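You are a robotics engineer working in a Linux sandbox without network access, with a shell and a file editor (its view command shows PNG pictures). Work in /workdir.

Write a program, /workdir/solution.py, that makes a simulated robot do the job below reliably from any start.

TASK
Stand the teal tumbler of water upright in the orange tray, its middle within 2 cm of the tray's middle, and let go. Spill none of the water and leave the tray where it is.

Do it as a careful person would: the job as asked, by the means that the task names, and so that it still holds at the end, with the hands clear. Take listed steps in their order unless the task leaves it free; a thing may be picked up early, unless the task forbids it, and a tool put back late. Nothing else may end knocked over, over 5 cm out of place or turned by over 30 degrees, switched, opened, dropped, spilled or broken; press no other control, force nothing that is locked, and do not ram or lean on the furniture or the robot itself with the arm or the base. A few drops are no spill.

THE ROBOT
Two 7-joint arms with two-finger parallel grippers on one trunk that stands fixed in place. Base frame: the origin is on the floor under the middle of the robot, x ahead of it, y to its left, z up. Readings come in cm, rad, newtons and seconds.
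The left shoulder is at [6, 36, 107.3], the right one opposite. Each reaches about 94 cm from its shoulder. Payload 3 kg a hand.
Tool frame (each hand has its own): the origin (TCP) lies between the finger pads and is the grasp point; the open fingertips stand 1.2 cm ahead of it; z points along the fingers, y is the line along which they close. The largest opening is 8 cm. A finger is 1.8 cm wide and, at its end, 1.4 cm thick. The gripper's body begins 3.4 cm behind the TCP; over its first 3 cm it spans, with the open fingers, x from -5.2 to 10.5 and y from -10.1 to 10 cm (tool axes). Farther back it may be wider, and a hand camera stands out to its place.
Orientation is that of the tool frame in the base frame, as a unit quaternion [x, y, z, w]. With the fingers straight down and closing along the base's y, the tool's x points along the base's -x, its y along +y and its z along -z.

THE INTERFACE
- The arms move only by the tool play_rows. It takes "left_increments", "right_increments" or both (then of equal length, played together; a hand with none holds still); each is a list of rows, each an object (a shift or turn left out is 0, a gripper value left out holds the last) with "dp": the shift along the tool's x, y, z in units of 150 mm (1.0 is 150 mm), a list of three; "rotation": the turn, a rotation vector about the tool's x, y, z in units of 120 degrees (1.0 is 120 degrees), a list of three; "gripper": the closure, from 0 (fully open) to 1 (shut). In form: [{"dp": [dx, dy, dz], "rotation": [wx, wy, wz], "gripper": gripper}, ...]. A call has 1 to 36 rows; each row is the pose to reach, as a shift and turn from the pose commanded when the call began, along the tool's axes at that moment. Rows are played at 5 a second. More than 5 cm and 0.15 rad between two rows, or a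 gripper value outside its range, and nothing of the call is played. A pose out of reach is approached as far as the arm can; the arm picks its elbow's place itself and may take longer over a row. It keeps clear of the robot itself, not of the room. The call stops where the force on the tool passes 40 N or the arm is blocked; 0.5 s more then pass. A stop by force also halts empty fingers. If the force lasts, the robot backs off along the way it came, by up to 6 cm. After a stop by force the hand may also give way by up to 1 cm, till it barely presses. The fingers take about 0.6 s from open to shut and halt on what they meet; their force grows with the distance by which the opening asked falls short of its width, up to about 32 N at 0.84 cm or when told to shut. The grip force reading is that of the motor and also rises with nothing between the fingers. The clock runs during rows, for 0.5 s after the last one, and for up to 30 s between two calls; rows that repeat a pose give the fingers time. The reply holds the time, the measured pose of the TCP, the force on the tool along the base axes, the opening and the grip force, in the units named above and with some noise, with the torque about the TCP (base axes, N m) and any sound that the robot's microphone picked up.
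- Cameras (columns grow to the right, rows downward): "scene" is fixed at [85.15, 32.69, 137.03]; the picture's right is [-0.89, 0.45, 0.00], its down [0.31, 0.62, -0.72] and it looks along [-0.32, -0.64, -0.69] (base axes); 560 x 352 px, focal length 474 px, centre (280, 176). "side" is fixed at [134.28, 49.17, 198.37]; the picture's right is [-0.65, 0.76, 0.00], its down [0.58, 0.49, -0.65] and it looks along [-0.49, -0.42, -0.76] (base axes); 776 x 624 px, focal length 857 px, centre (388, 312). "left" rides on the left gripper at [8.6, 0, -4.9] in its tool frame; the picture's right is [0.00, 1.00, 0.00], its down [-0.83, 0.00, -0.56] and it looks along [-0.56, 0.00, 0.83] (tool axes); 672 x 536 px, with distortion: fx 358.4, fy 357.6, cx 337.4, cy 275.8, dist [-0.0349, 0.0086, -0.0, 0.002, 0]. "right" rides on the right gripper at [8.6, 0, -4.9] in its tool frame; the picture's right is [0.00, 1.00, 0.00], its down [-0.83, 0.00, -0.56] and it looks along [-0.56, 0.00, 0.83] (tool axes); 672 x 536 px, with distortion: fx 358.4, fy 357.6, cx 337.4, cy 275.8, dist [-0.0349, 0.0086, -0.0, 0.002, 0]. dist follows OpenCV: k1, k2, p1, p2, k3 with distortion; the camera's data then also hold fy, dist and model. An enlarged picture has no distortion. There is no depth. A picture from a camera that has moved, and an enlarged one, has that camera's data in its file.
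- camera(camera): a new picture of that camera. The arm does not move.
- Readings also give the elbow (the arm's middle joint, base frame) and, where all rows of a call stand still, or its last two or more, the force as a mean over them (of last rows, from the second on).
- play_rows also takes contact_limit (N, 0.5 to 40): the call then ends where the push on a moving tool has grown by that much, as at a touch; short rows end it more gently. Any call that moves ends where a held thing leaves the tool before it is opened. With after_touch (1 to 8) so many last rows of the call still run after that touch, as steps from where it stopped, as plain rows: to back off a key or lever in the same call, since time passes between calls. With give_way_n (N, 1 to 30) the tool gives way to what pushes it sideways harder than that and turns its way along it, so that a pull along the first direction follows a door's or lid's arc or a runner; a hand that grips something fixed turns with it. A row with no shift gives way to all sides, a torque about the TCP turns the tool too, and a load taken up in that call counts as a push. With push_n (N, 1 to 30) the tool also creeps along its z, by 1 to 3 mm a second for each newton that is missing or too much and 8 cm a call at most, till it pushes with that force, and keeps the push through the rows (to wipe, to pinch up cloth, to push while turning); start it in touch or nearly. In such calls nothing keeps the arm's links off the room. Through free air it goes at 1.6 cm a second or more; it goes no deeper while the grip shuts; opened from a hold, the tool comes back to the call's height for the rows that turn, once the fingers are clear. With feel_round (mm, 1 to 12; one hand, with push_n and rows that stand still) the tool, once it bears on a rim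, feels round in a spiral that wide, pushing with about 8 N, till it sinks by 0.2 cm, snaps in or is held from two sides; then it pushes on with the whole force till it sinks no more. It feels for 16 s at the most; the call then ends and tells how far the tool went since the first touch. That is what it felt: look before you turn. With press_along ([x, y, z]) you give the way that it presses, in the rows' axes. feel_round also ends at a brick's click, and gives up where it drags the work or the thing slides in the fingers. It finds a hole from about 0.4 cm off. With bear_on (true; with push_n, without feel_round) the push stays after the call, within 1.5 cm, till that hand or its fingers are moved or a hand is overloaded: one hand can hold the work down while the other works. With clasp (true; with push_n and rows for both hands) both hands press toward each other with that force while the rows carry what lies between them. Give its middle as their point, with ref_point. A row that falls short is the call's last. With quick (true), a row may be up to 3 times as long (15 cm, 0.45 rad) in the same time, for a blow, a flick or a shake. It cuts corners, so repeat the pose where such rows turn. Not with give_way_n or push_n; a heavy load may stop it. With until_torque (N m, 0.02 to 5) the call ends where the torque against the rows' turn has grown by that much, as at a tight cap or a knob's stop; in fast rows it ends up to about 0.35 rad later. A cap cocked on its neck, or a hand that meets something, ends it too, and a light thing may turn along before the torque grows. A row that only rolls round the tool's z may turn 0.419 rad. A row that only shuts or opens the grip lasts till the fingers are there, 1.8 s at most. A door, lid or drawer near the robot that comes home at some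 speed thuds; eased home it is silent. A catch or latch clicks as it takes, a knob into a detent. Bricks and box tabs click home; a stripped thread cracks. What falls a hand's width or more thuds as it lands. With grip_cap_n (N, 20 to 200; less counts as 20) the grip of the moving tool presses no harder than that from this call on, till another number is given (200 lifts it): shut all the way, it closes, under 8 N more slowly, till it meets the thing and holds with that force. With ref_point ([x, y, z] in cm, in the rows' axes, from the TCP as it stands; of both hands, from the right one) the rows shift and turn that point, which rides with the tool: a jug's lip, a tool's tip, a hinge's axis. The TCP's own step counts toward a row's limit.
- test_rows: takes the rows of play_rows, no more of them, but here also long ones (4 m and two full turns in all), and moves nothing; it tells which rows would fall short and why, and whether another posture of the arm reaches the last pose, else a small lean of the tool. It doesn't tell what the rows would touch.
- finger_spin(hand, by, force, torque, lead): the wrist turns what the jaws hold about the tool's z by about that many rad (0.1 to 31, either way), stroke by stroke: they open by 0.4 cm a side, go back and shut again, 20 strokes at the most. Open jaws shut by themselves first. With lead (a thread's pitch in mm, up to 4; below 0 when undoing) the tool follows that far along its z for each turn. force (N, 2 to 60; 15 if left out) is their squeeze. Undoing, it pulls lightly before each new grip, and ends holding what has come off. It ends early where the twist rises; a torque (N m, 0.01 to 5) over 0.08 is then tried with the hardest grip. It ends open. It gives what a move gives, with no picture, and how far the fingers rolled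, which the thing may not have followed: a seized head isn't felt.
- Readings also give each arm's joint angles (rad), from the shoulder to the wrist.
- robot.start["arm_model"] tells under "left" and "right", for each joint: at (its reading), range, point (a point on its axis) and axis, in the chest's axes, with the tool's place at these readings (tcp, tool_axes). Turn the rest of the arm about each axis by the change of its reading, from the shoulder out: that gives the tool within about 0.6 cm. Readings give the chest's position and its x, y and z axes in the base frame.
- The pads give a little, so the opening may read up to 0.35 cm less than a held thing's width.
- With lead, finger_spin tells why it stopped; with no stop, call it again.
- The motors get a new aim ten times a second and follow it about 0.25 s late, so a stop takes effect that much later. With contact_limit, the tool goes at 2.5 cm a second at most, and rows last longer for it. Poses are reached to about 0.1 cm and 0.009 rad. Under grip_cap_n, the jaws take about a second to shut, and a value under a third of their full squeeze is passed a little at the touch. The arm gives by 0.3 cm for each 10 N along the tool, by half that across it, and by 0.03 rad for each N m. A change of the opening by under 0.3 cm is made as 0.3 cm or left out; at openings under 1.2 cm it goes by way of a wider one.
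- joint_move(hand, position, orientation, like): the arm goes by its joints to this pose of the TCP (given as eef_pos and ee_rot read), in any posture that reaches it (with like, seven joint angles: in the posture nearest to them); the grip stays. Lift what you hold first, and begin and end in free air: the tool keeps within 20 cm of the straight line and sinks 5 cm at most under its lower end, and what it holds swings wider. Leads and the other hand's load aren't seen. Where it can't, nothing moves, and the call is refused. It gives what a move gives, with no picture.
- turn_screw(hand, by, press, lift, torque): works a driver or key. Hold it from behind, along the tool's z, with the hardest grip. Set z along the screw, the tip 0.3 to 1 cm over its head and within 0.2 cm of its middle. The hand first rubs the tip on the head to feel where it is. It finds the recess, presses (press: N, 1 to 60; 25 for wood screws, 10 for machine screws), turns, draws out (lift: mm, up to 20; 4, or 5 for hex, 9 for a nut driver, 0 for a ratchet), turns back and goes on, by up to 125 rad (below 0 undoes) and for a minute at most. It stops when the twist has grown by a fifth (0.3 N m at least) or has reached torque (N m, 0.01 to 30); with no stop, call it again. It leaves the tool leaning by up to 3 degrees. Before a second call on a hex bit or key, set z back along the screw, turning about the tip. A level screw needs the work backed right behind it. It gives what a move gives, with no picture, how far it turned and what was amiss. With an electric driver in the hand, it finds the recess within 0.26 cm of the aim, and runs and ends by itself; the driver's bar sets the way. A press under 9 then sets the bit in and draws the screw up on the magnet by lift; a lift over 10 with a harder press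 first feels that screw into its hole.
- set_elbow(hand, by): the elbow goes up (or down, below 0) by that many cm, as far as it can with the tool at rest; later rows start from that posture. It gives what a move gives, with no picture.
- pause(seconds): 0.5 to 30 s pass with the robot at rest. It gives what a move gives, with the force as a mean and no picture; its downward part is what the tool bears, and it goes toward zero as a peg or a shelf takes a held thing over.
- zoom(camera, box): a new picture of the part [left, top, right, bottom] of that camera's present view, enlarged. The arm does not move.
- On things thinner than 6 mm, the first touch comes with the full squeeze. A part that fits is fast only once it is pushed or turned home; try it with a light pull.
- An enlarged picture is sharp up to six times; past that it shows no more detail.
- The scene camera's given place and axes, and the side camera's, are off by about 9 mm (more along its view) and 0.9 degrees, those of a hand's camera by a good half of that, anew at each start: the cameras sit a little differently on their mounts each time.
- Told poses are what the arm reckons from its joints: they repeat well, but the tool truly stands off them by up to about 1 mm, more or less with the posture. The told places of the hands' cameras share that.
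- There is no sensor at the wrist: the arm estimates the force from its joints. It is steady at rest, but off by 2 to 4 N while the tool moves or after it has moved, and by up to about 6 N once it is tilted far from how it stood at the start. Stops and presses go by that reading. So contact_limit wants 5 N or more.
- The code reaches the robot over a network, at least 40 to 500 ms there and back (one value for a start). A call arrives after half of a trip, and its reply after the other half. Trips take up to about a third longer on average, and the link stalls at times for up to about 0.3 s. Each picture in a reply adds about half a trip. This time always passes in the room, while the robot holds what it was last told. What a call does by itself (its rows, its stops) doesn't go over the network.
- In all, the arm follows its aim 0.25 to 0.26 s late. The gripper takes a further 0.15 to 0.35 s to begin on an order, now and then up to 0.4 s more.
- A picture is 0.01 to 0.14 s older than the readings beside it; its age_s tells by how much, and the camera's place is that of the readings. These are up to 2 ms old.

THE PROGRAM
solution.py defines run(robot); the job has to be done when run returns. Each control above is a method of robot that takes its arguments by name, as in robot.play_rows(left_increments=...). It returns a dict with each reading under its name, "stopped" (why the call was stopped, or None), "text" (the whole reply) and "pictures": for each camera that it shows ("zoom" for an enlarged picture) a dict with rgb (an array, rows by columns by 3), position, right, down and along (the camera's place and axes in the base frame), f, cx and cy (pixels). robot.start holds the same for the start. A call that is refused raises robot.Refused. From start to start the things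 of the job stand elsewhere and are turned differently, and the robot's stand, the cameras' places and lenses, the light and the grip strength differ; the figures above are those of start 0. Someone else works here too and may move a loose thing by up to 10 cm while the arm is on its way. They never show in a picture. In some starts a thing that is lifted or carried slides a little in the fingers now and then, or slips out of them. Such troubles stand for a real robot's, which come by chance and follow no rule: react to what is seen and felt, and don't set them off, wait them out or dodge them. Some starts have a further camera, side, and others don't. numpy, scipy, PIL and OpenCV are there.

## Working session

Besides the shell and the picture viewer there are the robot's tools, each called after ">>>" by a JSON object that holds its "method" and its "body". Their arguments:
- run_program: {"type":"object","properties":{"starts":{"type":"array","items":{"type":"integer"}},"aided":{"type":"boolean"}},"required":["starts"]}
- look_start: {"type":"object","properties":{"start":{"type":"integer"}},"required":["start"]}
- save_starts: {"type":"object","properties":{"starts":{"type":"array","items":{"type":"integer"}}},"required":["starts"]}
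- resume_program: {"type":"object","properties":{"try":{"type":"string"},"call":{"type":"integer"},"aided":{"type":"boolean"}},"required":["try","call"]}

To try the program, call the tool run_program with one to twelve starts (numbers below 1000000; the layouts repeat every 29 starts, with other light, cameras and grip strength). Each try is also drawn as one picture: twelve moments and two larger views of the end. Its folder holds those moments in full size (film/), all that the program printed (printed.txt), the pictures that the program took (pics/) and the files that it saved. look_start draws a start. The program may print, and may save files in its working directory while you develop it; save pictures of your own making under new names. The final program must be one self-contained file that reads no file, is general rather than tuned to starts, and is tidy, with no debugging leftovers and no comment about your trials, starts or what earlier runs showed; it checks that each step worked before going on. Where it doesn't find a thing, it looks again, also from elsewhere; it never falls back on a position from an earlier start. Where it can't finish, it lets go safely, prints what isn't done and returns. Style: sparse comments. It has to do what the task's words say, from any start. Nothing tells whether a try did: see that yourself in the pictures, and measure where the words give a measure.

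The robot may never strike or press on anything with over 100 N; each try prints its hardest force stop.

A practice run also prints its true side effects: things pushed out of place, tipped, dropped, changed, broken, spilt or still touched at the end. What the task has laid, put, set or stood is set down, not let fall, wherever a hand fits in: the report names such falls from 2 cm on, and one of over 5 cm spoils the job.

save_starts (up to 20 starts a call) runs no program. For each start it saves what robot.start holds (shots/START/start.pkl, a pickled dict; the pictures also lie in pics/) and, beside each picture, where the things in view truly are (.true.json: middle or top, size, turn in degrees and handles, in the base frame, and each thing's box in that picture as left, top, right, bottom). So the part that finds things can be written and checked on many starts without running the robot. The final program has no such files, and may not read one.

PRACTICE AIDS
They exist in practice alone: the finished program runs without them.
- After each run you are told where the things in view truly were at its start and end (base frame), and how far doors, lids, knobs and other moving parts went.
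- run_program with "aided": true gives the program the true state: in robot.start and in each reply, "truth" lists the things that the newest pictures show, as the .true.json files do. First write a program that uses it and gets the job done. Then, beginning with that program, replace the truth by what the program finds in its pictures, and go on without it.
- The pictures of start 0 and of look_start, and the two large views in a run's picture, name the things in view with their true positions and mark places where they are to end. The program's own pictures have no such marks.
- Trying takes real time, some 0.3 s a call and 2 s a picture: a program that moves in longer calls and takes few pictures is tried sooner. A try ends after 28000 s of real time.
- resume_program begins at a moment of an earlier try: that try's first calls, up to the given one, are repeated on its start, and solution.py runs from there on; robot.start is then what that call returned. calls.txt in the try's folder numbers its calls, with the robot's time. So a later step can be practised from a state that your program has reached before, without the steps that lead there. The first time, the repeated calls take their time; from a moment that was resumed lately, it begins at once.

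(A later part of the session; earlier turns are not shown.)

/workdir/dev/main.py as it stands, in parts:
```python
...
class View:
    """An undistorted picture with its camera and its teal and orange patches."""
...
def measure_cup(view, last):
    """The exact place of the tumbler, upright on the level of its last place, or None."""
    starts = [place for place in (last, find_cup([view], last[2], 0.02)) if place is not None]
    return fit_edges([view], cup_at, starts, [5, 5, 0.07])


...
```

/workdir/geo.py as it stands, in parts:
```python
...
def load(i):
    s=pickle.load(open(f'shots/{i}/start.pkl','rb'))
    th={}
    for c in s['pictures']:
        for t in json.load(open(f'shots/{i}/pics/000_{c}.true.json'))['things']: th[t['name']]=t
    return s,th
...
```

>>> {"method": "run_program", "body": {"starts": [226,223]}}

```text
start 226: the program ran to its end; ended at 68 s after 51 calls; force stops 0; side effects: none; picture: runs/023_start226/film.png
truly, at the start (base frame, cm): teal tumbler middle [66.0, -26.4, 70.1], turned 29.0 degrees; tray top [80.8, -9.7, 65.5], turned -136.0 degrees; flush knob middle [69.8, -31.3, 104.4], slid to -0.0 (shut 0.0, open 0.8); orange tray middle [80.8, -9.7, 68.0], turned -136.0 degrees
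truly, at the end (base frame, cm): teal tumbler middle [80.7, -9.6, 70.5], turned 29.0 degrees; tray top [80.8, -9.7, 65.5], turned -136.0 degrees; orange tray middle [80.8, -9.7, 68.0], turned -136.0 degrees; flush knob middle [69.8, -31.3, 104.4], slid to -0.0 (shut 0.0, open 0.8); hand spray lever middle [82.5, 0.7, 47.3], turned to -0.0 degrees (shut 0.0, open 8.0); angle valve knob middle [75.7, -0.4, 45.9], turned to 0.0 degrees (shut 0.0, open 90.0); chrome hand spray middle [80.5, 2.6, 45.1], turned -135.0 degrees
truly, parts that move: flush knob slides from 0 (shut) to 8 (open) mm: -0 at the start, -0 to -0 on the way, -0 at the end; hand spray lever turns from 0 (shut) to 8 (open) degrees: -0 at the start, -0 to -0 on the way, -0 at the end; angle valve knob turns from 0 (shut) to 90 (open) degrees: 0 at the start, 0 to 0 on the way, 0 at the end; toilet lid turns from 0 (shut) to 98 (open) degrees: -0 at the start, -0 to -0 on the way, -0 at the end; toilet seat turns from 0 (shut) to 96 (open) degrees: -0 at the start, -0 to -0 on the way, -0 at the end
The tumbler stands in the middle of the tray.

start 223: the program ran to its end; ended at 97 s after 52 calls; force stops 0; side effects: none; picture: runs/023_start223/film.png
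truly, at the start (base frame, cm): teal tumbler middle [61.2, -29.6, 70.1], turned -128.0 degrees; tray top [80.9, -7.6, 65.5], turned 47.0 degrees; flush knob middle [69.8, -31.3, 104.4], slid to -0.0 (shut 0.0, open 0.8); orange tray middle [80.9, -7.6, 68.0], turned 47.0 degrees; angle valve knob middle [75.7, -0.4, 45.9], turned to 0.0 degrees (shut 0.0, open 90.0); chrome hand spray middle [80.5, 2.6, 45.1], turned -135.0 degrees
truly, at the end (base frame, cm): teal tumbler middle [81.1, -7.8, 70.5], turned -128.0 degrees; tray top [80.9, -7.6, 65.5], turned 47.0 degrees; orange tray middle [80.9, -7.6, 68.0], turned 47.0 degrees; flush knob middle [69.8, -31.3, 104.4], slid to -0.0 (shut 0.0, open 0.8); hand spray lever middle [82.5, 0.7, 47.3], turned to -0.0 degrees (shut 0.0, open 8.0); angle valve knob middle [75.7, -0.4, 45.9], turned to 0.0 degrees (shut 0.0, open 90.0); chrome hand spray middle [80.5, 2.6, 45.1], turned -135.0 degrees
truly, parts that move: flush knob slides from 0 (shut) to 8 (open) mm: -0 at the start, -0 to -0 on the way, -0 at the end; angle valve knob turns from 0 (shut) to 90 (open) degrees: 0 at the start, 0 to 0 on the way, 0 at the end; hand spray lever turns from 0 (shut) to 8 (open) degrees: -0 at the start, -0 to -0 on the way, -0 at the end; toilet lid turns from 0 (shut) to 98 (open) degrees: -0 at the start, -0 to -0 on the way, -0 at the end; toilet seat turns from 0 (shut) to 96 (open) degrees: -0 at the start, -0 to -0 on the way, -0 at the end
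The tumbler stands in the middle of the tray.
```

>>> {"method": "run_program", "body": {"starts": [229,230,231,232,233,234,235,236,237,238,239,240]}}

```text
start 229: the program ran to its end; ended at 144 s after 94 calls; force stops 0; side effects: none; picture: runs/024_start229/film.png
truly, at the start (base frame, cm): teal tumbler middle [56.5, -32.4, 70.1], turned -96.0 degrees; tray top [80.8, -9.7, 65.5], turned -136.0 degrees; flush knob middle [69.8, -31.3, 104.4], slid to -0.0 (shut 0.0, open 0.8); washer inlet knob middle [28.1, -68.4, 100.0], turned to 0.0 degrees (shut 0.0, open 90.0); orange tray middle [80.8, -9.7, 68.0], turned -136.0 degrees
truly, at the end (base frame, cm): teal tumbler middle [80.8, -9.7, 70.5], turned -92.0 degrees; tray top [80.8, -9.7, 65.5], turned -136.0 degrees; orange tray middle [80.8, -9.7, 68.0], turned -136.0 degrees; flush knob middle [69.8, -31.3, 104.4], slid to -0.0 (shut 0.0, open 0.8); hand spray lever middle [82.5, 0.7, 47.3], turned to -0.0 degrees (shut 0.0, open 8.0); angle valve knob middle [75.7, -0.4, 45.9], turned to 0.0 degrees (shut 0.0, open 90.0); chrome hand spray middle [80.5, 2.6, 45.1], turned -135.0 degrees
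truly, parts that move: flush knob slides from 0 (shut) to 8 (open) mm: -0 at the start, -0 to -0 on the way, -0 at the end; washer inlet knob turns from 0 (shut) to 90 (open) degrees: 0 at the start, 0 to 0 on the way, 0 at the end; hand spray lever turns from 0 (shut) to 8 (open) degrees: -0 at the start, -0 to -0 on the way, -0 at the end; angle valve knob turns from 0 (shut) to 90 (open) degrees: 0 at the start, 0 to 0 on the way, 0 at the end; toilet lid turns from 0 (shut) to 98 (open) degrees: -0 at the start, -0 to -0 on the way, -0 at the end; toilet seat turns from 0 (shut) to 96 (open) degrees: -0 at the start, -0 to -0 on the way, -0 at the end
Setback: the right hand did not get there (stopped in row 7 (right hand): the held thing left the tool; the commanded pose is now the measured one)
The tumbler stands in the middle of the tray.
It was dropped on the way, from up to about 4 cm, so water may have been spilt.

start 230: the program ran to its end; ended at 150 s after 95 calls; force stops 0; side effects: none; picture: runs/024_start230/film.png
truly, at the start (base frame, cm): teal tumbler middle [73.7, -9.0, 70.1], turned -162.0 degrees; tray top [68.9, 35.3, 65.5], turned -91.0 degrees; orange tray middle [68.9, 35.3, 68.0], turned -91.0 degrees; flush knob middle [76.5, 12.2, 104.4], slid to -0.0 (shut 0.0, open 0.8); washer inlet knob middle [73.2, -43.5, 100.0], turned to 0.0 degrees (shut 0.0, open 90.0)
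truly, at the end (base frame, cm): teal tumbler middle [69.0, 35.2, 70.5], turned -157.0 degrees; tray top [69.0, 35.2, 65.5], turned -91.0 degrees; orange tray middle [69.0, 35.2, 68.0], turned -91.0 degrees; washer inlet knob middle [73.2, -43.5, 100.0], turned to 0.0 degrees (shut 0.0, open 90.0); flush knob middle [76.5, 12.2, 104.4], slid to -0.0 (shut 0.0, open 0.8); hand spray lever middle [62.9, 43.8, 47.3], turned to -0.0 degrees (shut 0.0, open 8.0); angle valve knob middle [58.9, 38.2, 45.9], turned to 0.0 degrees (shut 0.0, open 90.0); chrome hand spray middle [60.1, 43.8, 45.1], turned -90.0 degrees
truly, parts that move: flush knob slides from 0 (shut) to 8 (open) mm: -0 at the start, -0 to -0 on the way, -0 at the end; washer inlet knob turns from 0 (shut) to 90 (open) degrees: 0 at the start, 0 to 0 on the way, 0 at the end; hand spray lever turns from 0 (shut) to 8 (open) degrees: -0 at the start, -0 to -0 on the way, -0 at the end; angle valve knob turns from 0 (shut) to 90 (open) degrees: 0 at the start, 0 to 0 on the way, 0 at the end; toilet lid turns from 0 (shut) to 98 (open) degrees: -0 at the start, -0 to -0 on the way, -0 at the end; toilet seat turns from 0 (shut) to 96 (open) degrees: -0 at the start, -0 to -0 on the way, -0 at the end
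Setback: the tray has moved
The tumbler stands in the middle of the tray.

start 231: the program ran to its end; ended at 71 s after 48 calls; force stops 0; side effects: none; picture: runs/024_start231/film.png
truly, at the start (base frame, cm): teal tumbler middle [70.0, -1.8, 70.1], turned -92.0 degrees; tray top [63.9, 40.3, 65.5], turned -91.0 degrees; orange tray middle [63.9, 40.3, 68.0], turned -91.0 degrees; hand spray lever middle [57.9, 48.8, 47.3], turned to -0.0 degrees (shut 0.0, open 8.0); chrome hand spray middle [55.1, 48.8, 45.1], turned -90.0 degrees; angle valve knob middle [53.9, 43.2, 45.9], turned to 0.0 degrees (shut 0.0, open 90.0); inlet hose middle [68.7, -36.5, 60.9]
truly, at the end (base frame, cm): teal tumbler middle [64.1, 40.3, 70.5], turned -92.0 degrees; tray top [64.0, 40.2, 65.5], turned -91.0 degrees; orange tray middle [64.0, 40.2, 68.0], turned -91.0 degrees; washer inlet knob middle [68.2, -38.5, 100.0], turned to 0.0 degrees (shut 0.0, open 90.0); flush knob middle [71.5, 17.2, 104.4], slid to -0.0 (shut 0.0, open 0.8); hand spray lever middle [57.9, 48.8, 47.3], turned to -0.0 degrees (shut 0.0, open 8.0); angle valve knob middle [53.9, 43.2, 45.9], turned to 0.0 degrees (shut 0.0, open 90.0); chrome hand spray middle [55.1, 48.8, 45.1], turned -90.0 degrees
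truly, parts that move: hand spray lever turns from 0 (shut) to 8 (open) degrees: -0 at the start, -0 to -0 on the way, -0 at the end; angle valve knob turns from 0 (shut) to 90 (open) degrees: 0 at the start, 0 to 0 on the way, 0 at the end; flush knob slides from 0 (shut) to 8 (open) mm: -0 at the start, -0 to -0 on the way, -0 at the end; washer inlet knob turns from 0 (shut) to 90 (open) degrees: 0 at the start, 0 to 0 on the way, 0 at the end
The tumbler stands in the middle of the tray.

start 232: the program ran to its end; ended at 131 s after 87 calls; force stops 0; side effects: none; picture: runs/024_start232/film.png
truly, at the start (base frame, cm): teal tumbler middle [65.4, -31.3, 70.1], turned -23.0 degrees; tray top [80.8, -9.7, 65.5], turned -136.0 degrees; flush knob middle [69.8, -31.3, 104.4], slid to -0.0 (shut 0.0, open 0.8); orange tray middle [80.8, -9.7, 68.0], turned -136.0 degrees; washer inlet knob middle [28.1, -68.4, 100.0], turned to 0.0 degrees (shut 0.0, open 90.0)
truly, at the end (base frame, cm): teal tumbler middle [80.5, -9.6, 70.5], turned -23.0 degrees; tray top [80.8, -9.7, 65.5], turned -136.0 degrees; orange tray middle [80.8, -9.7, 68.0], turned -136.0 degrees; flush knob middle [69.8, -31.3, 104.4], slid to -0.0 (shut 0.0, open 0.8); angle valve knob middle [75.7, -0.4, 45.9], turned to 0.0 degrees (shut 0.0, open 90.0); hand spray lever middle [82.5, 0.7, 47.3], turned to -0.0 degrees (shut 0.0, open 8.0); chrome hand spray middle [80.5, 2.6, 45.1], turned -135.0 degrees
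truly, parts that move: flush knob slides from 0 (shut) to 8 (open) mm: -0 at the start, -0 to -0 on the way, -0 at the end; washer inlet knob turns from 0 (shut) to 90 (open) degrees: 0 at the start, 0 to 0 on the way, 0 at the end; hand spray lever turns from 0 (shut) to 8 (open) degrees: -0 at the start, -0 to -0 on the way, -0 at the end; angle valve knob turns from 0 (shut) to 90 (open) degrees: 0 at the start, 0 to 0 on the way, 0 at the end; toilet lid turns from 0 (shut) to 98 (open) degrees: -0 at the start, -0 to -0 on the way, -0 at the end; toilet seat turns from 0 (shut) to 96 (open) degrees: -0 at the start, -0 to -0 on the way, -0 at the end
Setback: the tumbler has moved
The tumbler stands in the middle of the tray.

start 233: the program ran to its end; ended at 78 s after 49 calls; force stops 0; side effects: none; picture: runs/024_start233/film.png
truly, at the start (base frame, cm): teal tumbler middle [64.1, -28.9, 70.1], turned -134.0 degrees; tray top [80.8, -9.7, 65.5], turned -136.0 degrees; flush knob middle [69.8, -31.3, 104.4], slid to -0.0 (shut 0.0, open 0.8); orange tray middle [80.8, -9.7, 68.0], turned -136.0 degrees; washer inlet knob middle [28.1, -68.4, 100.0], turned to 0.0 degrees (shut 0.0, open 90.0); angle valve knob middle [75.7, -0.4, 45.9], turned to 0.0 degrees (shut 0.0, open 90.0)
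truly, at the end (base frame, cm): teal tumbler middle [80.8, -9.6, 70.5], turned -134.0 degrees; tray top [80.8, -9.7, 65.5], turned -136.0 degrees; orange tray middle [80.8, -9.7, 68.0], turned -136.0 degrees; flush knob middle [69.8, -31.3, 104.4], slid to -0.0 (shut 0.0, open 0.8); hand spray lever middle [82.5, 0.7, 47.3], turned to -0.0 degrees (shut 0.0, open 8.0); angle valve knob middle [75.7, -0.4, 45.9], turned to 0.0 degrees (shut 0.0, open 90.0); chrome hand spray middle [80.5, 2.6, 45.1], turned -135.0 degrees
truly, parts that move: flush knob slides from 0 (shut) to 8 (open) mm: -0 at the start, -0 to -0 on the way, -0 at the end; washer inlet knob turns from 0 (shut) to 90 (open) degrees: 0 at the start, 0 to 0 on the way, 0 at the end; angle valve knob turns from 0 (shut) to 90 (open) degrees: 0 at the start, 0 to 0 on the way, 0 at the end; hand spray lever turns from 0 (shut) to 8 (open) degrees: -0 at the start, -0 to -0 on the way, -0 at the end; toilet lid turns from 0 (shut) to 98 (open) degrees: -0 at the start, -0 to -0 on the way, -0 at the end; toilet seat turns from 0 (shut) to 96 (open) degrees: -0 at the start, -0 to -0 on the way, -0 at the end
The tumbler stands in the middle of the tray.

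start 234: the program ran to its end; ended at 88 s after 48 calls; force stops 0; side effects: none; picture: runs/024_start234/film.png
truly, at the start (base frame, cm): teal tumbler middle [75.5, 13.4, 70.1], turned 84.0 degrees; tray top [69.0, 35.2, 65.5], turned -91.0 degrees; flush knob middle [76.5, 12.2, 104.4], slid to -0.0 (shut 0.0, open 0.8); orange tray middle [69.0, 35.2, 68.0], turned -91.0 degrees
truly, at the end (base frame, cm): teal tumbler middle [69.0, 35.3, 70.5], turned 84.0 degrees; tray top [69.0, 35.2, 65.5], turned -91.0 degrees; orange tray middle [69.0, 35.2, 68.0], turned -91.0 degrees; flush knob middle [76.5, 12.2, 104.4], slid to -0.0 (shut 0.0, open 0.8); hand spray lever middle [62.9, 43.8, 47.3], turned to -0.0 degrees (shut 0.0, open 8.0); angle valve knob middle [58.9, 38.2, 45.9], turned to 0.0 degrees (shut 0.0, open 90.0); chrome hand spray middle [60.1, 43.8, 45.1], turned -90.0 degrees
truly, parts that move: flush knob slides from 0 (shut) to 8 (open) mm: -0 at the start, -0 to -0 on the way, -0 at the end; hand spray lever turns from 0 (shut) to 8 (open) degrees: -0 at the start, -0 to -0 on the way, -0 at the end; angle valve knob turns from 0 (shut) to 90 (open) degrees: 0 at the start, 0 to 0 on the way, 0 at the end; toilet seat turns from 0 (shut) to 96 (open) degrees: -0 at the start, -0 to -0 on the way, -0 at the end; toilet lid turns from 0 (shut) to 98 (open) degrees: -0 at the start, -0 to -0 on the way, -0 at the end
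The tumbler stands in the middle of the tray.

start 235: the program ran to its end; ended at 73 s after 48 calls; force stops 0; side effects: none; picture: runs/024_start235/film.png
truly, at the start (base frame, cm): teal tumbler middle [77.8, -7.4, 70.1], turned -17.0 degrees; tray top [73.9, 30.3, 65.5], turned -91.0 degrees; orange tray middle [73.9, 30.3, 68.0], turned -91.0 degrees; flush knob middle [81.5, 7.2, 104.4], slid to -0.0 (shut 0.0, open 0.8); hand spray lever middle [67.9, 38.8, 47.3], turned to -0.0 degrees (shut 0.0, open 8.0); chrome hand spray middle [65.1, 38.8, 45.1], turned -90.0 degrees; angle valve knob middle [63.9, 33.2, 45.9], turned to 0.0 degrees (shut 0.0, open 90.0)
truly, at the end (base frame, cm): teal tumbler middle [74.0, 30.3, 70.5], turned -16.0 degrees; orange tray middle [74.0, 30.3, 68.0], turned -91.0 degrees; flush knob middle [81.5, 7.2, 104.4], slid to -0.0 (shut 0.0, open 0.8); hand spray lever middle [67.9, 38.8, 47.3], turned to -0.0 degrees (shut 0.0, open 8.0); angle valve knob middle [63.9, 33.2, 45.9], turned to 0.0 degrees (shut 0.0, open 90.0); chrome hand spray middle [65.1, 38.8, 45.1], turned -90.0 degrees
truly, parts that move: flush knob slides from 0 (shut) to 8 (open) mm: -0 at the start, -0 to -0 on the way, -0 at the end; hand spray lever turns from 0 (shut) to 8 (open) degrees: -0 at the start, -0 to -0 on the way, -0 at the end; angle valve knob turns from 0 (shut) to 90 (open) degrees: 0 at the start, 0 to 0 on the way, 0 at the end; toilet seat turns from 0 (shut) to 96 (open) degrees: -0 at the start, -0 to -0 on the way, -0 at the end
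The tumbler stands in the middle of the tray.

start 236: the program ran to its end; ended at 160 s after 83 calls; force stops 0; side effects: none; picture: runs/024_start236/film.png
truly, at the start (base frame, cm): teal tumbler middle [75.7, -13.4, 70.1], turned -115.0 degrees; tray top [68.9, 30.3, 65.5], turned -91.0 degrees; orange tray middle [68.9, 30.3, 68.0], turned -91.0 degrees
truly, at the end (base frame, cm): teal tumbler middle [69.0, 30.2, 70.5], turned -115.0 degrees; tray top [69.0, 30.2, 65.5], turned -91.0 degrees; orange tray middle [69.0, 30.2, 68.0], turned -91.0 degrees; hand spray lever middle [62.9, 38.8, 47.3], turned to -0.0 degrees (shut 0.0, open 8.0); angle valve knob middle [58.9, 33.2, 45.9], turned to 0.0 degrees (shut 0.0, open 90.0); chrome hand spray middle [60.1, 38.8, 45.1], turned -90.0 degrees
truly, parts that move: flush knob slides from 0 (shut) to 8 (open) mm: -0 at the start, -0 to -0 on the way, -0 at the end; angle valve knob turns from 0 (shut) to 90 (open) degrees: 0 at the start, 0 to 0 on the way, 0 at the end; hand spray lever turns from 0 (shut) to 8 (open) degrees: -0 at the start, -0 to -0 on the way, -0 at the end; toilet lid turns from 0 (shut) to 98 (open) degrees: -0 at the start, -0 to -0 on the way, -0 at the end; toilet seat turns from 0 (shut) to 96 (open) degrees: -0 at the start, -0 to -0 on the way, -0 at the end
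The tumbler stands in the middle of the tray.

start 237: the program ran to its end; ended at 71 s after 48 calls; force stops 0; side effects: none; picture: runs/024_start237/film.png
truly, at the start (base frame, cm): teal tumbler middle [67.4, -14.5, 70.1], turned 93.0 degrees; tray top [69.0, 30.2, 65.5], turned -91.0 degrees; orange tray middle [69.0, 30.2, 68.0], turned -91.0 degrees; flush knob middle [76.5, 7.2, 104.4], slid to -0.0 (shut 0.0, open 0.8); washer inlet knob middle [73.2, -48.5, 100.0], turned to 0.0 degrees (shut 0.0, open 90.0); hand spray lever middle [62.9, 38.8, 47.3], turned to -0.0 degrees (shut 0.0, open 8.0); angle valve knob middle [58.9, 33.2, 45.9], turned to 0.0 degrees (shut 0.0, open 90.0); chrome hand spray middle [60.1, 38.8, 45.1], turned -90.0 degrees
truly, at the end (base frame, cm): teal tumbler middle [69.0, 30.2, 70.5], turned 93.0 degrees; tray top [69.0, 30.2, 65.5], turned -91.0 degrees; orange tray middle [69.0, 30.2, 68.0], turned -91.0 degrees; washer inlet knob middle [73.2, -48.5, 100.0], turned to 0.0 degrees (shut 0.0, open 90.0); flush knob middle [76.5, 7.2, 104.4], slid to -0.0 (shut 0.0, open 0.8); hand spray lever middle [62.9, 38.8, 47.3], turned to -0.0 degrees (shut 0.0, open 8.0); angle valve knob middle [58.9, 33.2, 45.9], turned to 0.0 degrees (shut 0.0, open 90.0); chrome hand spray middle [60.1, 38.8, 45.1], turned -90.0 degrees
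truly, parts that move: flush knob slides from 0 (shut) to 8 (open) mm: -0 at the start, -0 to -0 on the way, -0 at the end; washer inlet knob turns from 0 (shut) to 90 (open) degrees: 0 at the start, 0 to 0 on the way, 0 at the end; hand spray lever turns from 0 (shut) to 8 (open) degrees: -0 at the start, -0 to -0 on the way, -0 at the end; angle valve knob turns from 0 (shut) to 90 (open) degrees: 0 at the start, 0 to 0 on the way, 0 at the end; toilet seat turns from 0 (shut) to 96 (open) degrees: -0 at the start, -0 to -0 on the way, -0 at the end; toilet lid turns from 0 (shut) to 98 (open) degrees: -0 at the start, -0 to -0 on the way, -0 at the end
The tumbler stands in the middle of the tray.

start 238: the program ran to its end; ended at 76 s after 48 calls; force stops 0; side effects: none; picture: runs/024_start238/film.png
truly, at the start (base frame, cm): teal tumbler middle [64.6, 2.5, 70.1], turned -177.0 degrees; tray top [64.0, 40.2, 65.5], turned -91.0 degrees; flush knob middle [71.5, 17.2, 104.4], slid to -0.0 (shut 0.0, open 0.8); orange tray middle [64.0, 40.2, 68.0], turned -91.0 degrees; washer inlet knob middle [68.2, -38.5, 100.0], turned to 0.0 degrees (shut 0.0, open 90.0)
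truly, at the end (base frame, cm): teal tumbler middle [64.1, 40.4, 70.5], turned -179.0 degrees; tray top [64.0, 40.2, 65.5], turned -91.0 degrees; orange tray middle [64.0, 40.2, 68.0], turned -91.0 degrees; washer inlet knob middle [68.2, -38.5, 100.0], turned to 0.0 degrees (shut 0.0, open 90.0); flush knob middle [71.5, 17.2, 104.4], slid to -0.0 (shut 0.0, open 0.8); hand spray lever middle [57.9, 48.8, 47.3], turned to -0.0 degrees (shut 0.0, open 8.0); angle valve knob middle [53.9, 43.2, 45.9], turned to 0.0 degrees (shut 0.0, open 90.0); chrome hand spray middle [55.1, 48.8, 45.1], turned -90.0 degrees
truly, parts that move: flush knob slides from 0 (shut) to 8 (open) mm: -0 at the start, -0 to -0 on the way, -0 at the end; washer inlet knob turns from 0 (shut) to 90 (open) degrees: 0 at the start, 0 to 0 on the way, 0 at the end; angle valve knob turns from 0 (shut) to 90 (open) degrees: 0 at the start, 0 to 0 on the way, 0 at the end; hand spray lever turns from 0 (shut) to 8 (open) degrees: -0 at the start, -0 to -0 on the way, -0 at the end; toilet seat turns from 0 (shut) to 96 (open) degrees: -0 at the start, -0 to -0 on the way, -0 at the end; toilet lid turns from 0 (shut) to 98 (open) degrees: -0 at the start, -0 to -0 on the way, -0 at the end
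The tumbler stands in the middle of the tray.

start 239: the program ran to its end; ended at 76 s after 50 calls; force stops 0; side effects: none; picture: runs/024_start239/film.png
truly, at the start (base frame, cm): teal tumbler middle [58.1, -32.4, 70.1], turned -125.0 degrees; tray top [83.1, -5.9, 65.5], turned 52.0 degrees; flush knob middle [69.8, -31.3, 104.4], slid to -0.0 (shut 0.0, open 0.8); orange tray middle [83.1, -5.9, 68.0], turned 52.0 degrees
truly, at the end (base frame, cm): teal tumbler middle [83.2, -5.8, 70.5], turned -103.0 degrees; tray top [83.1, -5.9, 65.5], turned 52.0 degrees; orange tray middle [83.1, -5.9, 68.0], turned 52.0 degrees; flush knob middle [69.8, -31.3, 104.4], slid to -0.0 (shut 0.0, open 0.8); hand spray lever middle [82.5, 0.7, 47.3], turned to -0.0 degrees (shut 0.0, open 8.0); chrome hand spray middle [80.5, 2.6, 45.1], turned -135.0 degrees; angle valve knob middle [75.7, -0.4, 45.9], turned to 0.0 degrees (shut 0.0, open 90.0)
truly, parts that move: flush knob slides from 0 (shut) to 8 (open) mm: -0 at the start, -0 to -0 on the way, -0 at the end; hand spray lever turns from 0 (shut) to 8 (open) degrees: -0 at the start, -0 to -0 on the way, -0 at the end; angle valve knob turns from 0 (shut) to 90 (open) degrees: 0 at the start, 0 to 0 on the way, 0 at the end; toilet lid turns from 0 (shut) to 98 (open) degrees: -0 at the start, -0 to -0 on the way, -0 at the end; toilet seat turns from 0 (shut) to 96 (open) degrees: -0 at the start, -0 to -0 on the way, -0 at the end
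The tumbler stands in the middle of the tray.

start 240: the program ran to its end; ended at 68 s after 48 calls; force stops 0; side effects: none; picture: runs/024_start240/film.png
truly, at the start (base frame, cm): teal tumbler middle [77.0, -2.0, 70.1], turned 113.0 degrees; tray top [73.9, 30.3, 65.5], turned -91.0 degrees; washer lid middle [47.2, -73.0, 62.4], turned to -0.0 degrees (shut 0.0, open 104.0); orange tray middle [73.9, 30.3, 68.0], turned -91.0 degrees; wash timer middle [75.1, -69.2, 64.1], turned to 0.0 degrees (shut 0.0, open 270.0); washer inlet knob middle [78.2, -48.5, 100.0], turned to 0.0 degrees (shut 0.0, open 90.0); drain dial middle [75.1, -85.0, 64.1], turned to 0.0 degrees (shut 0.0, open 60.0); inlet hose middle [78.7, -46.5, 60.9]; flush knob middle [81.5, 7.2, 104.4], slid to -0.0 (shut 0.0, open 0.8)
truly, at the end (base frame, cm): teal tumbler middle [74.1, 30.2, 70.5], turned 113.0 degrees; tray top [73.9, 30.3, 65.5], turned -91.0 degrees; orange tray middle [73.9, 30.3, 68.0], turned -91.0 degrees; flush knob middle [81.5, 7.2, 104.4], slid to -0.0 (shut 0.0, open 0.8); washer inlet knob middle [78.2, -48.5, 100.0], turned to 0.0 degrees (shut 0.0, open 90.0); hand spray lever middle [67.9, 38.8, 47.3], turned to -0.0 degrees (shut 0.0, open 8.0); angle valve knob middle [63.9, 33.2, 45.9], turned to 0.0 degrees (shut 0.0, open 90.0); chrome hand spray middle [65.1, 38.8, 45.1], turned -90.0 degrees
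truly, parts that move: washer lid turns from 0 (shut) to 104 (open) degrees: -0 at the start, -0 to -0 on the way, -0 at the end; wash timer turns from 0 (shut) to 270 (open) degrees: 0 at the start, 0 to 0 on the way, 0 at the end; washer inlet knob turns from 0 (shut) to 90 (open) degrees: 0 at the start, 0 to 0 on the way, 0 at the end; drain dial turns from 0 (shut) to 60 (open) degrees: 0 at the start, 0 to 0 on the way, 0 at the end; flush knob slides from 0 (shut) to 8 (open) mm: -0 at the start, -0 to -0 on the way, -0 at the end; angle valve knob turns from 0 (shut) to 90 (open) degrees: 0 at the start, 0 to 0 on the way, 0 at the end; hand spray lever turns from 0 (shut) to 8 (open) degrees: -0 at the start, -0 to -0 on the way, -0 at the end; toilet seat turns from 0 (shut) to 96 (open) degrees: -0 at the start, -0 to -0 on the way, -0 at the end
The tumbler stands in the middle of the tray.
```

View /workdir/runs/024_start230/film.png

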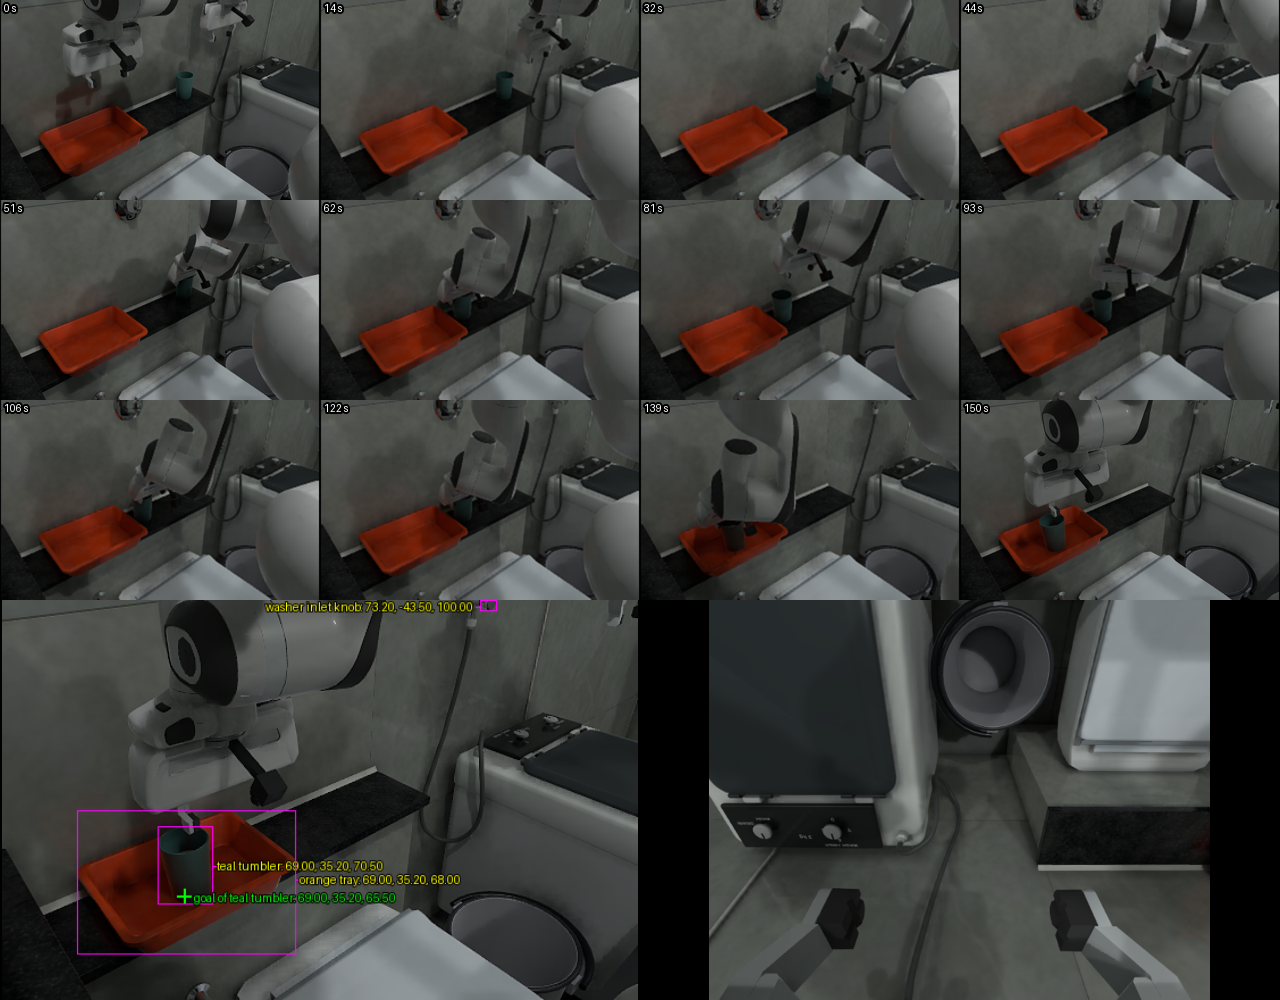

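View /workdir/runs/024_start232/film.png

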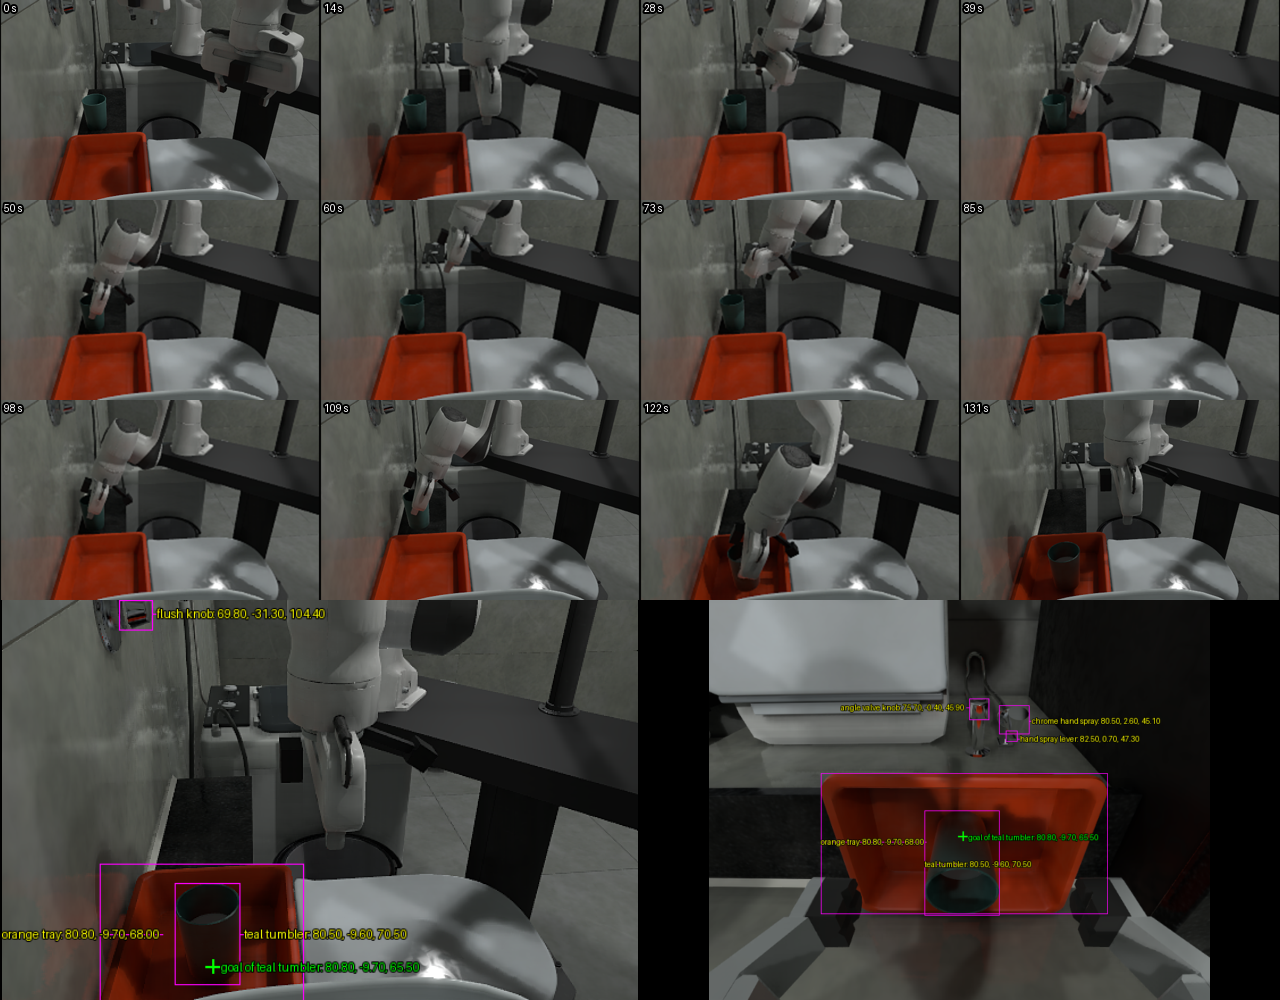

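```bash
cd /workdir && for s in 230 232; do echo == $s; cut -c1-60 runs/024_start$s/calls.txt | paste - - - - | head -30; ls runs/024_start$s/pics | grep png | tr '\n' ' '; echo; done; cat dev/t_watch.py | head -60
```

```text
== 230
1 3.6 s play_rows	2 6.8 s play_rows	3 8.2 s play_rows	4 9.4 s pause
5 9.7 s camera	6 14.2 s play_rows	7 15.5 s pause	8 15.7 s camera
9 18.5 s play_rows	10 19.8 s pause	11 20.1 s camera	12 23.9 s play_rows
13 25.2 s pause	14 25.4 s camera	15 28.2 s play_rows	16 29.6 s pause
17 29.9 s camera	18 32.3 s play_rows	19 33.6 s pause	20 33.9 s camera
21 35.9 s play_rows	22 37.2 s pause	23 37.5 s camera	24 40.1 s play_rows
25 41.4 s pause	26 41.7 s camera	27 44.3 s play_rows	28 45.6 s pause
29 45.9 s camera	30 48.9 s play_rows	31 50.2 s pause	32 50.5 s camera
33 51.0 s camera	34 51.4 s camera	35 53.6 s play_rows	36 57.0 s play_rows
37 58.2 s pause	38 58.6 s camera	39 60.1 s pause	40 62.1 s play_rows
41 66.5 s play_rows	42 68.9 s play_rows	43 71.7 s play_rows	44 73.1 s play_rows
45 73.4 s camera	46 73.8 s camera	47 75.3 s pause	48 75.7 s camera
49 77.2 s pause	50 77.4 s camera	51 80.8 s play_rows	52 83.4 s play_rows
53 84.7 s pause	54 84.9 s camera	55 87.7 s play_rows	56 89.0 s pause
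57 89.2 s camera	58 92.0 s play_rows	59 93.3 s pause	60 93.6 s camera
61 97.4 s play_rows	62 98.6 s pause	63 98.9 s camera	64 101.7 s play_rows
65 103.0 s pause	66 103.2 s camera	67 105.7 s play_rows	68 107.0 s pause
69 107.3 s camera	70 109.3 s play_rows	71 110.6 s pause	72 110.9 s camera
73 113.5 s play_rows	74 114.9 s pause	75 115.2 s camera	76 117.8 s play_rows
77 119.1 s pause	78 119.3 s camera	79 122.3 s play_rows	80 123.6 s pause
81 123.9 s camera	82 124.4 s camera	83 124.8 s camera	84 127.4 s play_rows
85 131.7 s play_rows	86 132.9 s pause	87 133.2 s camera	88 135.4 s play_rows
89 138.9 s play_rows	90 141.2 s play_rows	91 143.6 s play_rows	92 146.4 s play_rows
93 148.4 s play_rows	94 149.6 s pause	95 149.9 s camera	
000_left.png 000_right.png 000_scene.png 000_side.png 006_left.png 010_left.png 014_left.png 018_left.png 021_left.png 025_left.png 028_left.png 032_left.png 036_left.png 040_left.png 041_scene.png 042_side.png 047_left.png 056_scene.png 057_side.png 059_left.png 061_right.png 066_left.png 070_left.png 074_left.png 078_left.png 081_left.png 085_left.png 088_left.png 092_left.png 095_left.png 099_left.png 100_scene.png 101_side.png 106_left.png 116_left.png 
== 232
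1 4.9 s play_rows	2 8.1 s play_rows	3 12.2 s play_rows	4 13.7 s play_rows
5 14.9 s pause	6 15.2 s camera	7 18.3 s play_rows	8 19.5 s pause
9 19.7 s camera	10 22.4 s play_rows	11 23.7 s pause	12 23.9 s camera
13 27.6 s play_rows	14 28.8 s pause	15 29.1 s camera	16 31.8 s play_rows
17 33.0 s pause	18 33.2 s camera	19 35.4 s play_rows	20 36.6 s pause
21 36.9 s camera	22 38.8 s play_rows	23 40.1 s pause	24 40.3 s camera
25 42.7 s play_rows	26 43.9 s pause	27 44.2 s camera	28 46.7 s play_rows
29 47.9 s pause	30 48.1 s camera	31 49.5 s pause	32 52.3 s play_rows
33 52.5 s camera	34 52.9 s camera	35 54.2 s pause	36 54.5 s camera
37 55.9 s pause	38 56.1 s camera	39 60.2 s play_rows	40 63.2 s play_rows
41 64.4 s pause	42 64.6 s camera	43 67.7 s play_rows	44 68.9 s pause
45 69.1 s camera	46 71.8 s play_rows	47 73.1 s pause	48 73.3 s camera
49 77.0 s play_rows	50 78.3 s pause	51 78.5 s camera	52 81.2 s play_rows
53 82.5 s pause	54 82.7 s camera	55 85.3 s play_rows	56 86.6 s pause
57 86.8 s camera	58 88.8 s play_rows	59 90.0 s pause	60 90.2 s camera
61 92.6 s play_rows	62 93.8 s pause	63 94.0 s camera	64 96.7 s play_rows
65 97.9 s pause	66 98.1 s camera	67 101.3 s play_rows	68 102.5 s pause
69 102.7 s camera	70 103.3 s camera	71 103.6 s camera	72 105.8 s play_rows
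73 107.2 s play_rows	74 108.4 s pause	75 108.7 s camera	76 109.2 s camera
77 109.7 s camera	78 113.8 s play_rows	79 115.0 s pause	80 115.2 s camera
81 117.5 s play_rows	82 121.9 s play_rows	83 124.4 s play_rows	84 127.2 s play_rows
85 129.1 s play_rows	86 130.3 s pause	87 130.6 s camera	
000_left.png 000_right.png 000_scene.png 000_side.png 008_right.png 012_right.png 015_right.png 019_right.png 023_right.png 026_right.png 030_right.png 034_right.png 037_right.png 041_scene.png 042_side.png 044_left.png 046_right.png 051_right.png 055_right.png 059_right.png 063_right.png 066_right.png 070_right.png 073_right.png 077_right.png 081_right.png 084_right.png 085_scene.png 086_side.png 090_right.png 091_scene.png 092_side.png 096_right.png 105_right.png 
import sys, pickle, time, glob, re, numpy as np
sys.path.insert(0,'dev')
import main as M
np.set_printoptions(precision=2, suppress=True)
def one(run):
    s,L=pickle.load(open(run+'/log.pkl','rb'))
    tr=open(run+'/trace.txt').read()
    m=re.findall(r'inspect \w+ cup .* tray \[(.*?)\] wall \[(.*?)\]',tr)
    tray=np.array(m[0][0].split(),float); out=[]
    for cam in ('scene','side'):
        if cam not in s['pictures']: continue
        ref=M.find_tray([M.View(s['pictures'][cam])],tray); o=[]
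        for i,(n,k,r) in enumerate(L):
            if n=='camera' and k['camera']==cam and len(o)<5:
                f=M.find_tray([M.View(r['pictures'][cam])],tray)
                o.append(f'{i+1}:'+('None' if f is None or ref is None else f'{M.flat_distance(f,ref):.1f}'))
        out.append(f'{cam} bias {"None" if ref is None else round(M.flat_distance(ref,tray),1)} '+' '.join(o))
    return run[5:]+' | '+' | '.join(out)
from multiprocessing import Pool
with Pool(2) as P:
    for o in P.imap(one,sorted(sum((glob.glob(f'runs/{x}*') for x in sys.argv[1:]),[]))): print(o)
```

```bash
cd /workdir && python - <<'EOF'
import cv2, numpy as np
d='runs/024_start232/pics/'
ims=[cv2.imread(d+n+'_right.png') for n in ('034','037','077','081')]
g=np.vstack([np.hstack(ims[:2]),np.hstack(ims[2:])]).astype(np.float32)/255
cv2.imwrite('dev/o232.png',(g**0.6*255).astype(np.uint8))
EOF
cat runs/024_start232/pics/037_right.json
```

```text
{"position": [58.77, -24.24, 73.3], "right": [0.7219, 0.6919, 0.0029], "down": [0.3549, -0.3739, 0.8569], "along": [0.5939, -0.6176, -0.5155], "f": 358.4, "cx": 337.4, "cy": 275.8, "fy": 357.6, "dist": [-0.0349, 0.0086, -0.0, 0.002, 0], "model": "radial", "age_s": 0.028}
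```

View /workdir/dev/o232.png

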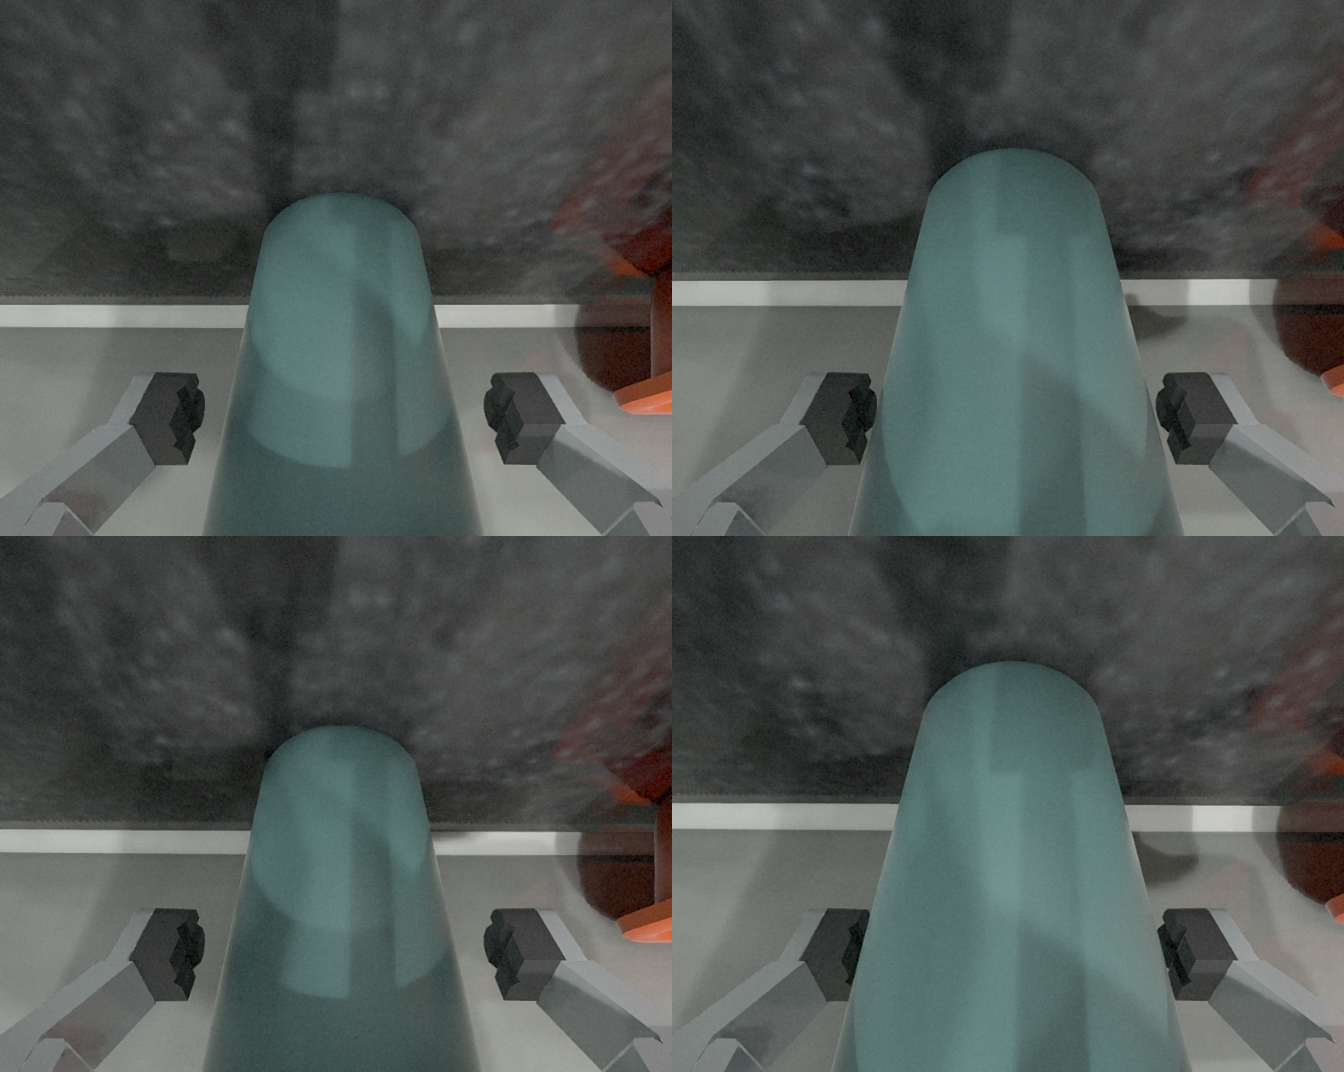

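```bash
cd /workdir && python - <<'EOF'
import json, numpy as np, cv2, solution as M
d='runs/024_start232/pics/'
np.set_printoptions(precision=2, suppress=True)
for n in ('026','030','034','037','070','073','077','081'):
    j=json.load(open(d+n+'_right.json')); j['rgb']=cv2.imread(d+n+'_right.png')[...,::-1]
    seen=M.measure_cup(M.View(j), np.array([65.4,-31.3,65.1]))
    print(n, j['position'], j['along'], j['age_s'], seen)
EOF
```

```text
026 [54.55, -20.02, 77.49] [0.5926, -0.6241, -0.5092] 0.047 [ 65.18 -30.95  65.09]
030 [54.5, -19.98, 73.13] [0.5945, -0.6183, -0.514] 0.033 [ 65.27 -31.04  65.03]
034 [57.03, -22.54, 73.07] [0.5945, -0.6181, -0.5143] 0.045 [ 65.28 -30.97  65.01]
037 [58.77, -24.24, 73.3] [0.5939, -0.6176, -0.5155] 0.028 [ 65.82 -31.42  65.01]
070 [54.92, -20.51, 77.84] [0.5946, -0.6188, -0.5135] 0.052 [ 65.68 -31.43  65.  ]
073 [54.94, -20.5, 73.36] [0.599, -0.6141, -0.514] 0.027 [ 65.78 -31.57  65.04]
077 [57.4, -22.99, 73.35] [0.5989, -0.6141, -0.5138] 0.029 [ 65.81 -31.49  65.01]
081 [59.15, -24.66, 73.37] [0.6018, -0.6174, -0.5067] 0.032 [ 65.76 -31.4   65.03]
```

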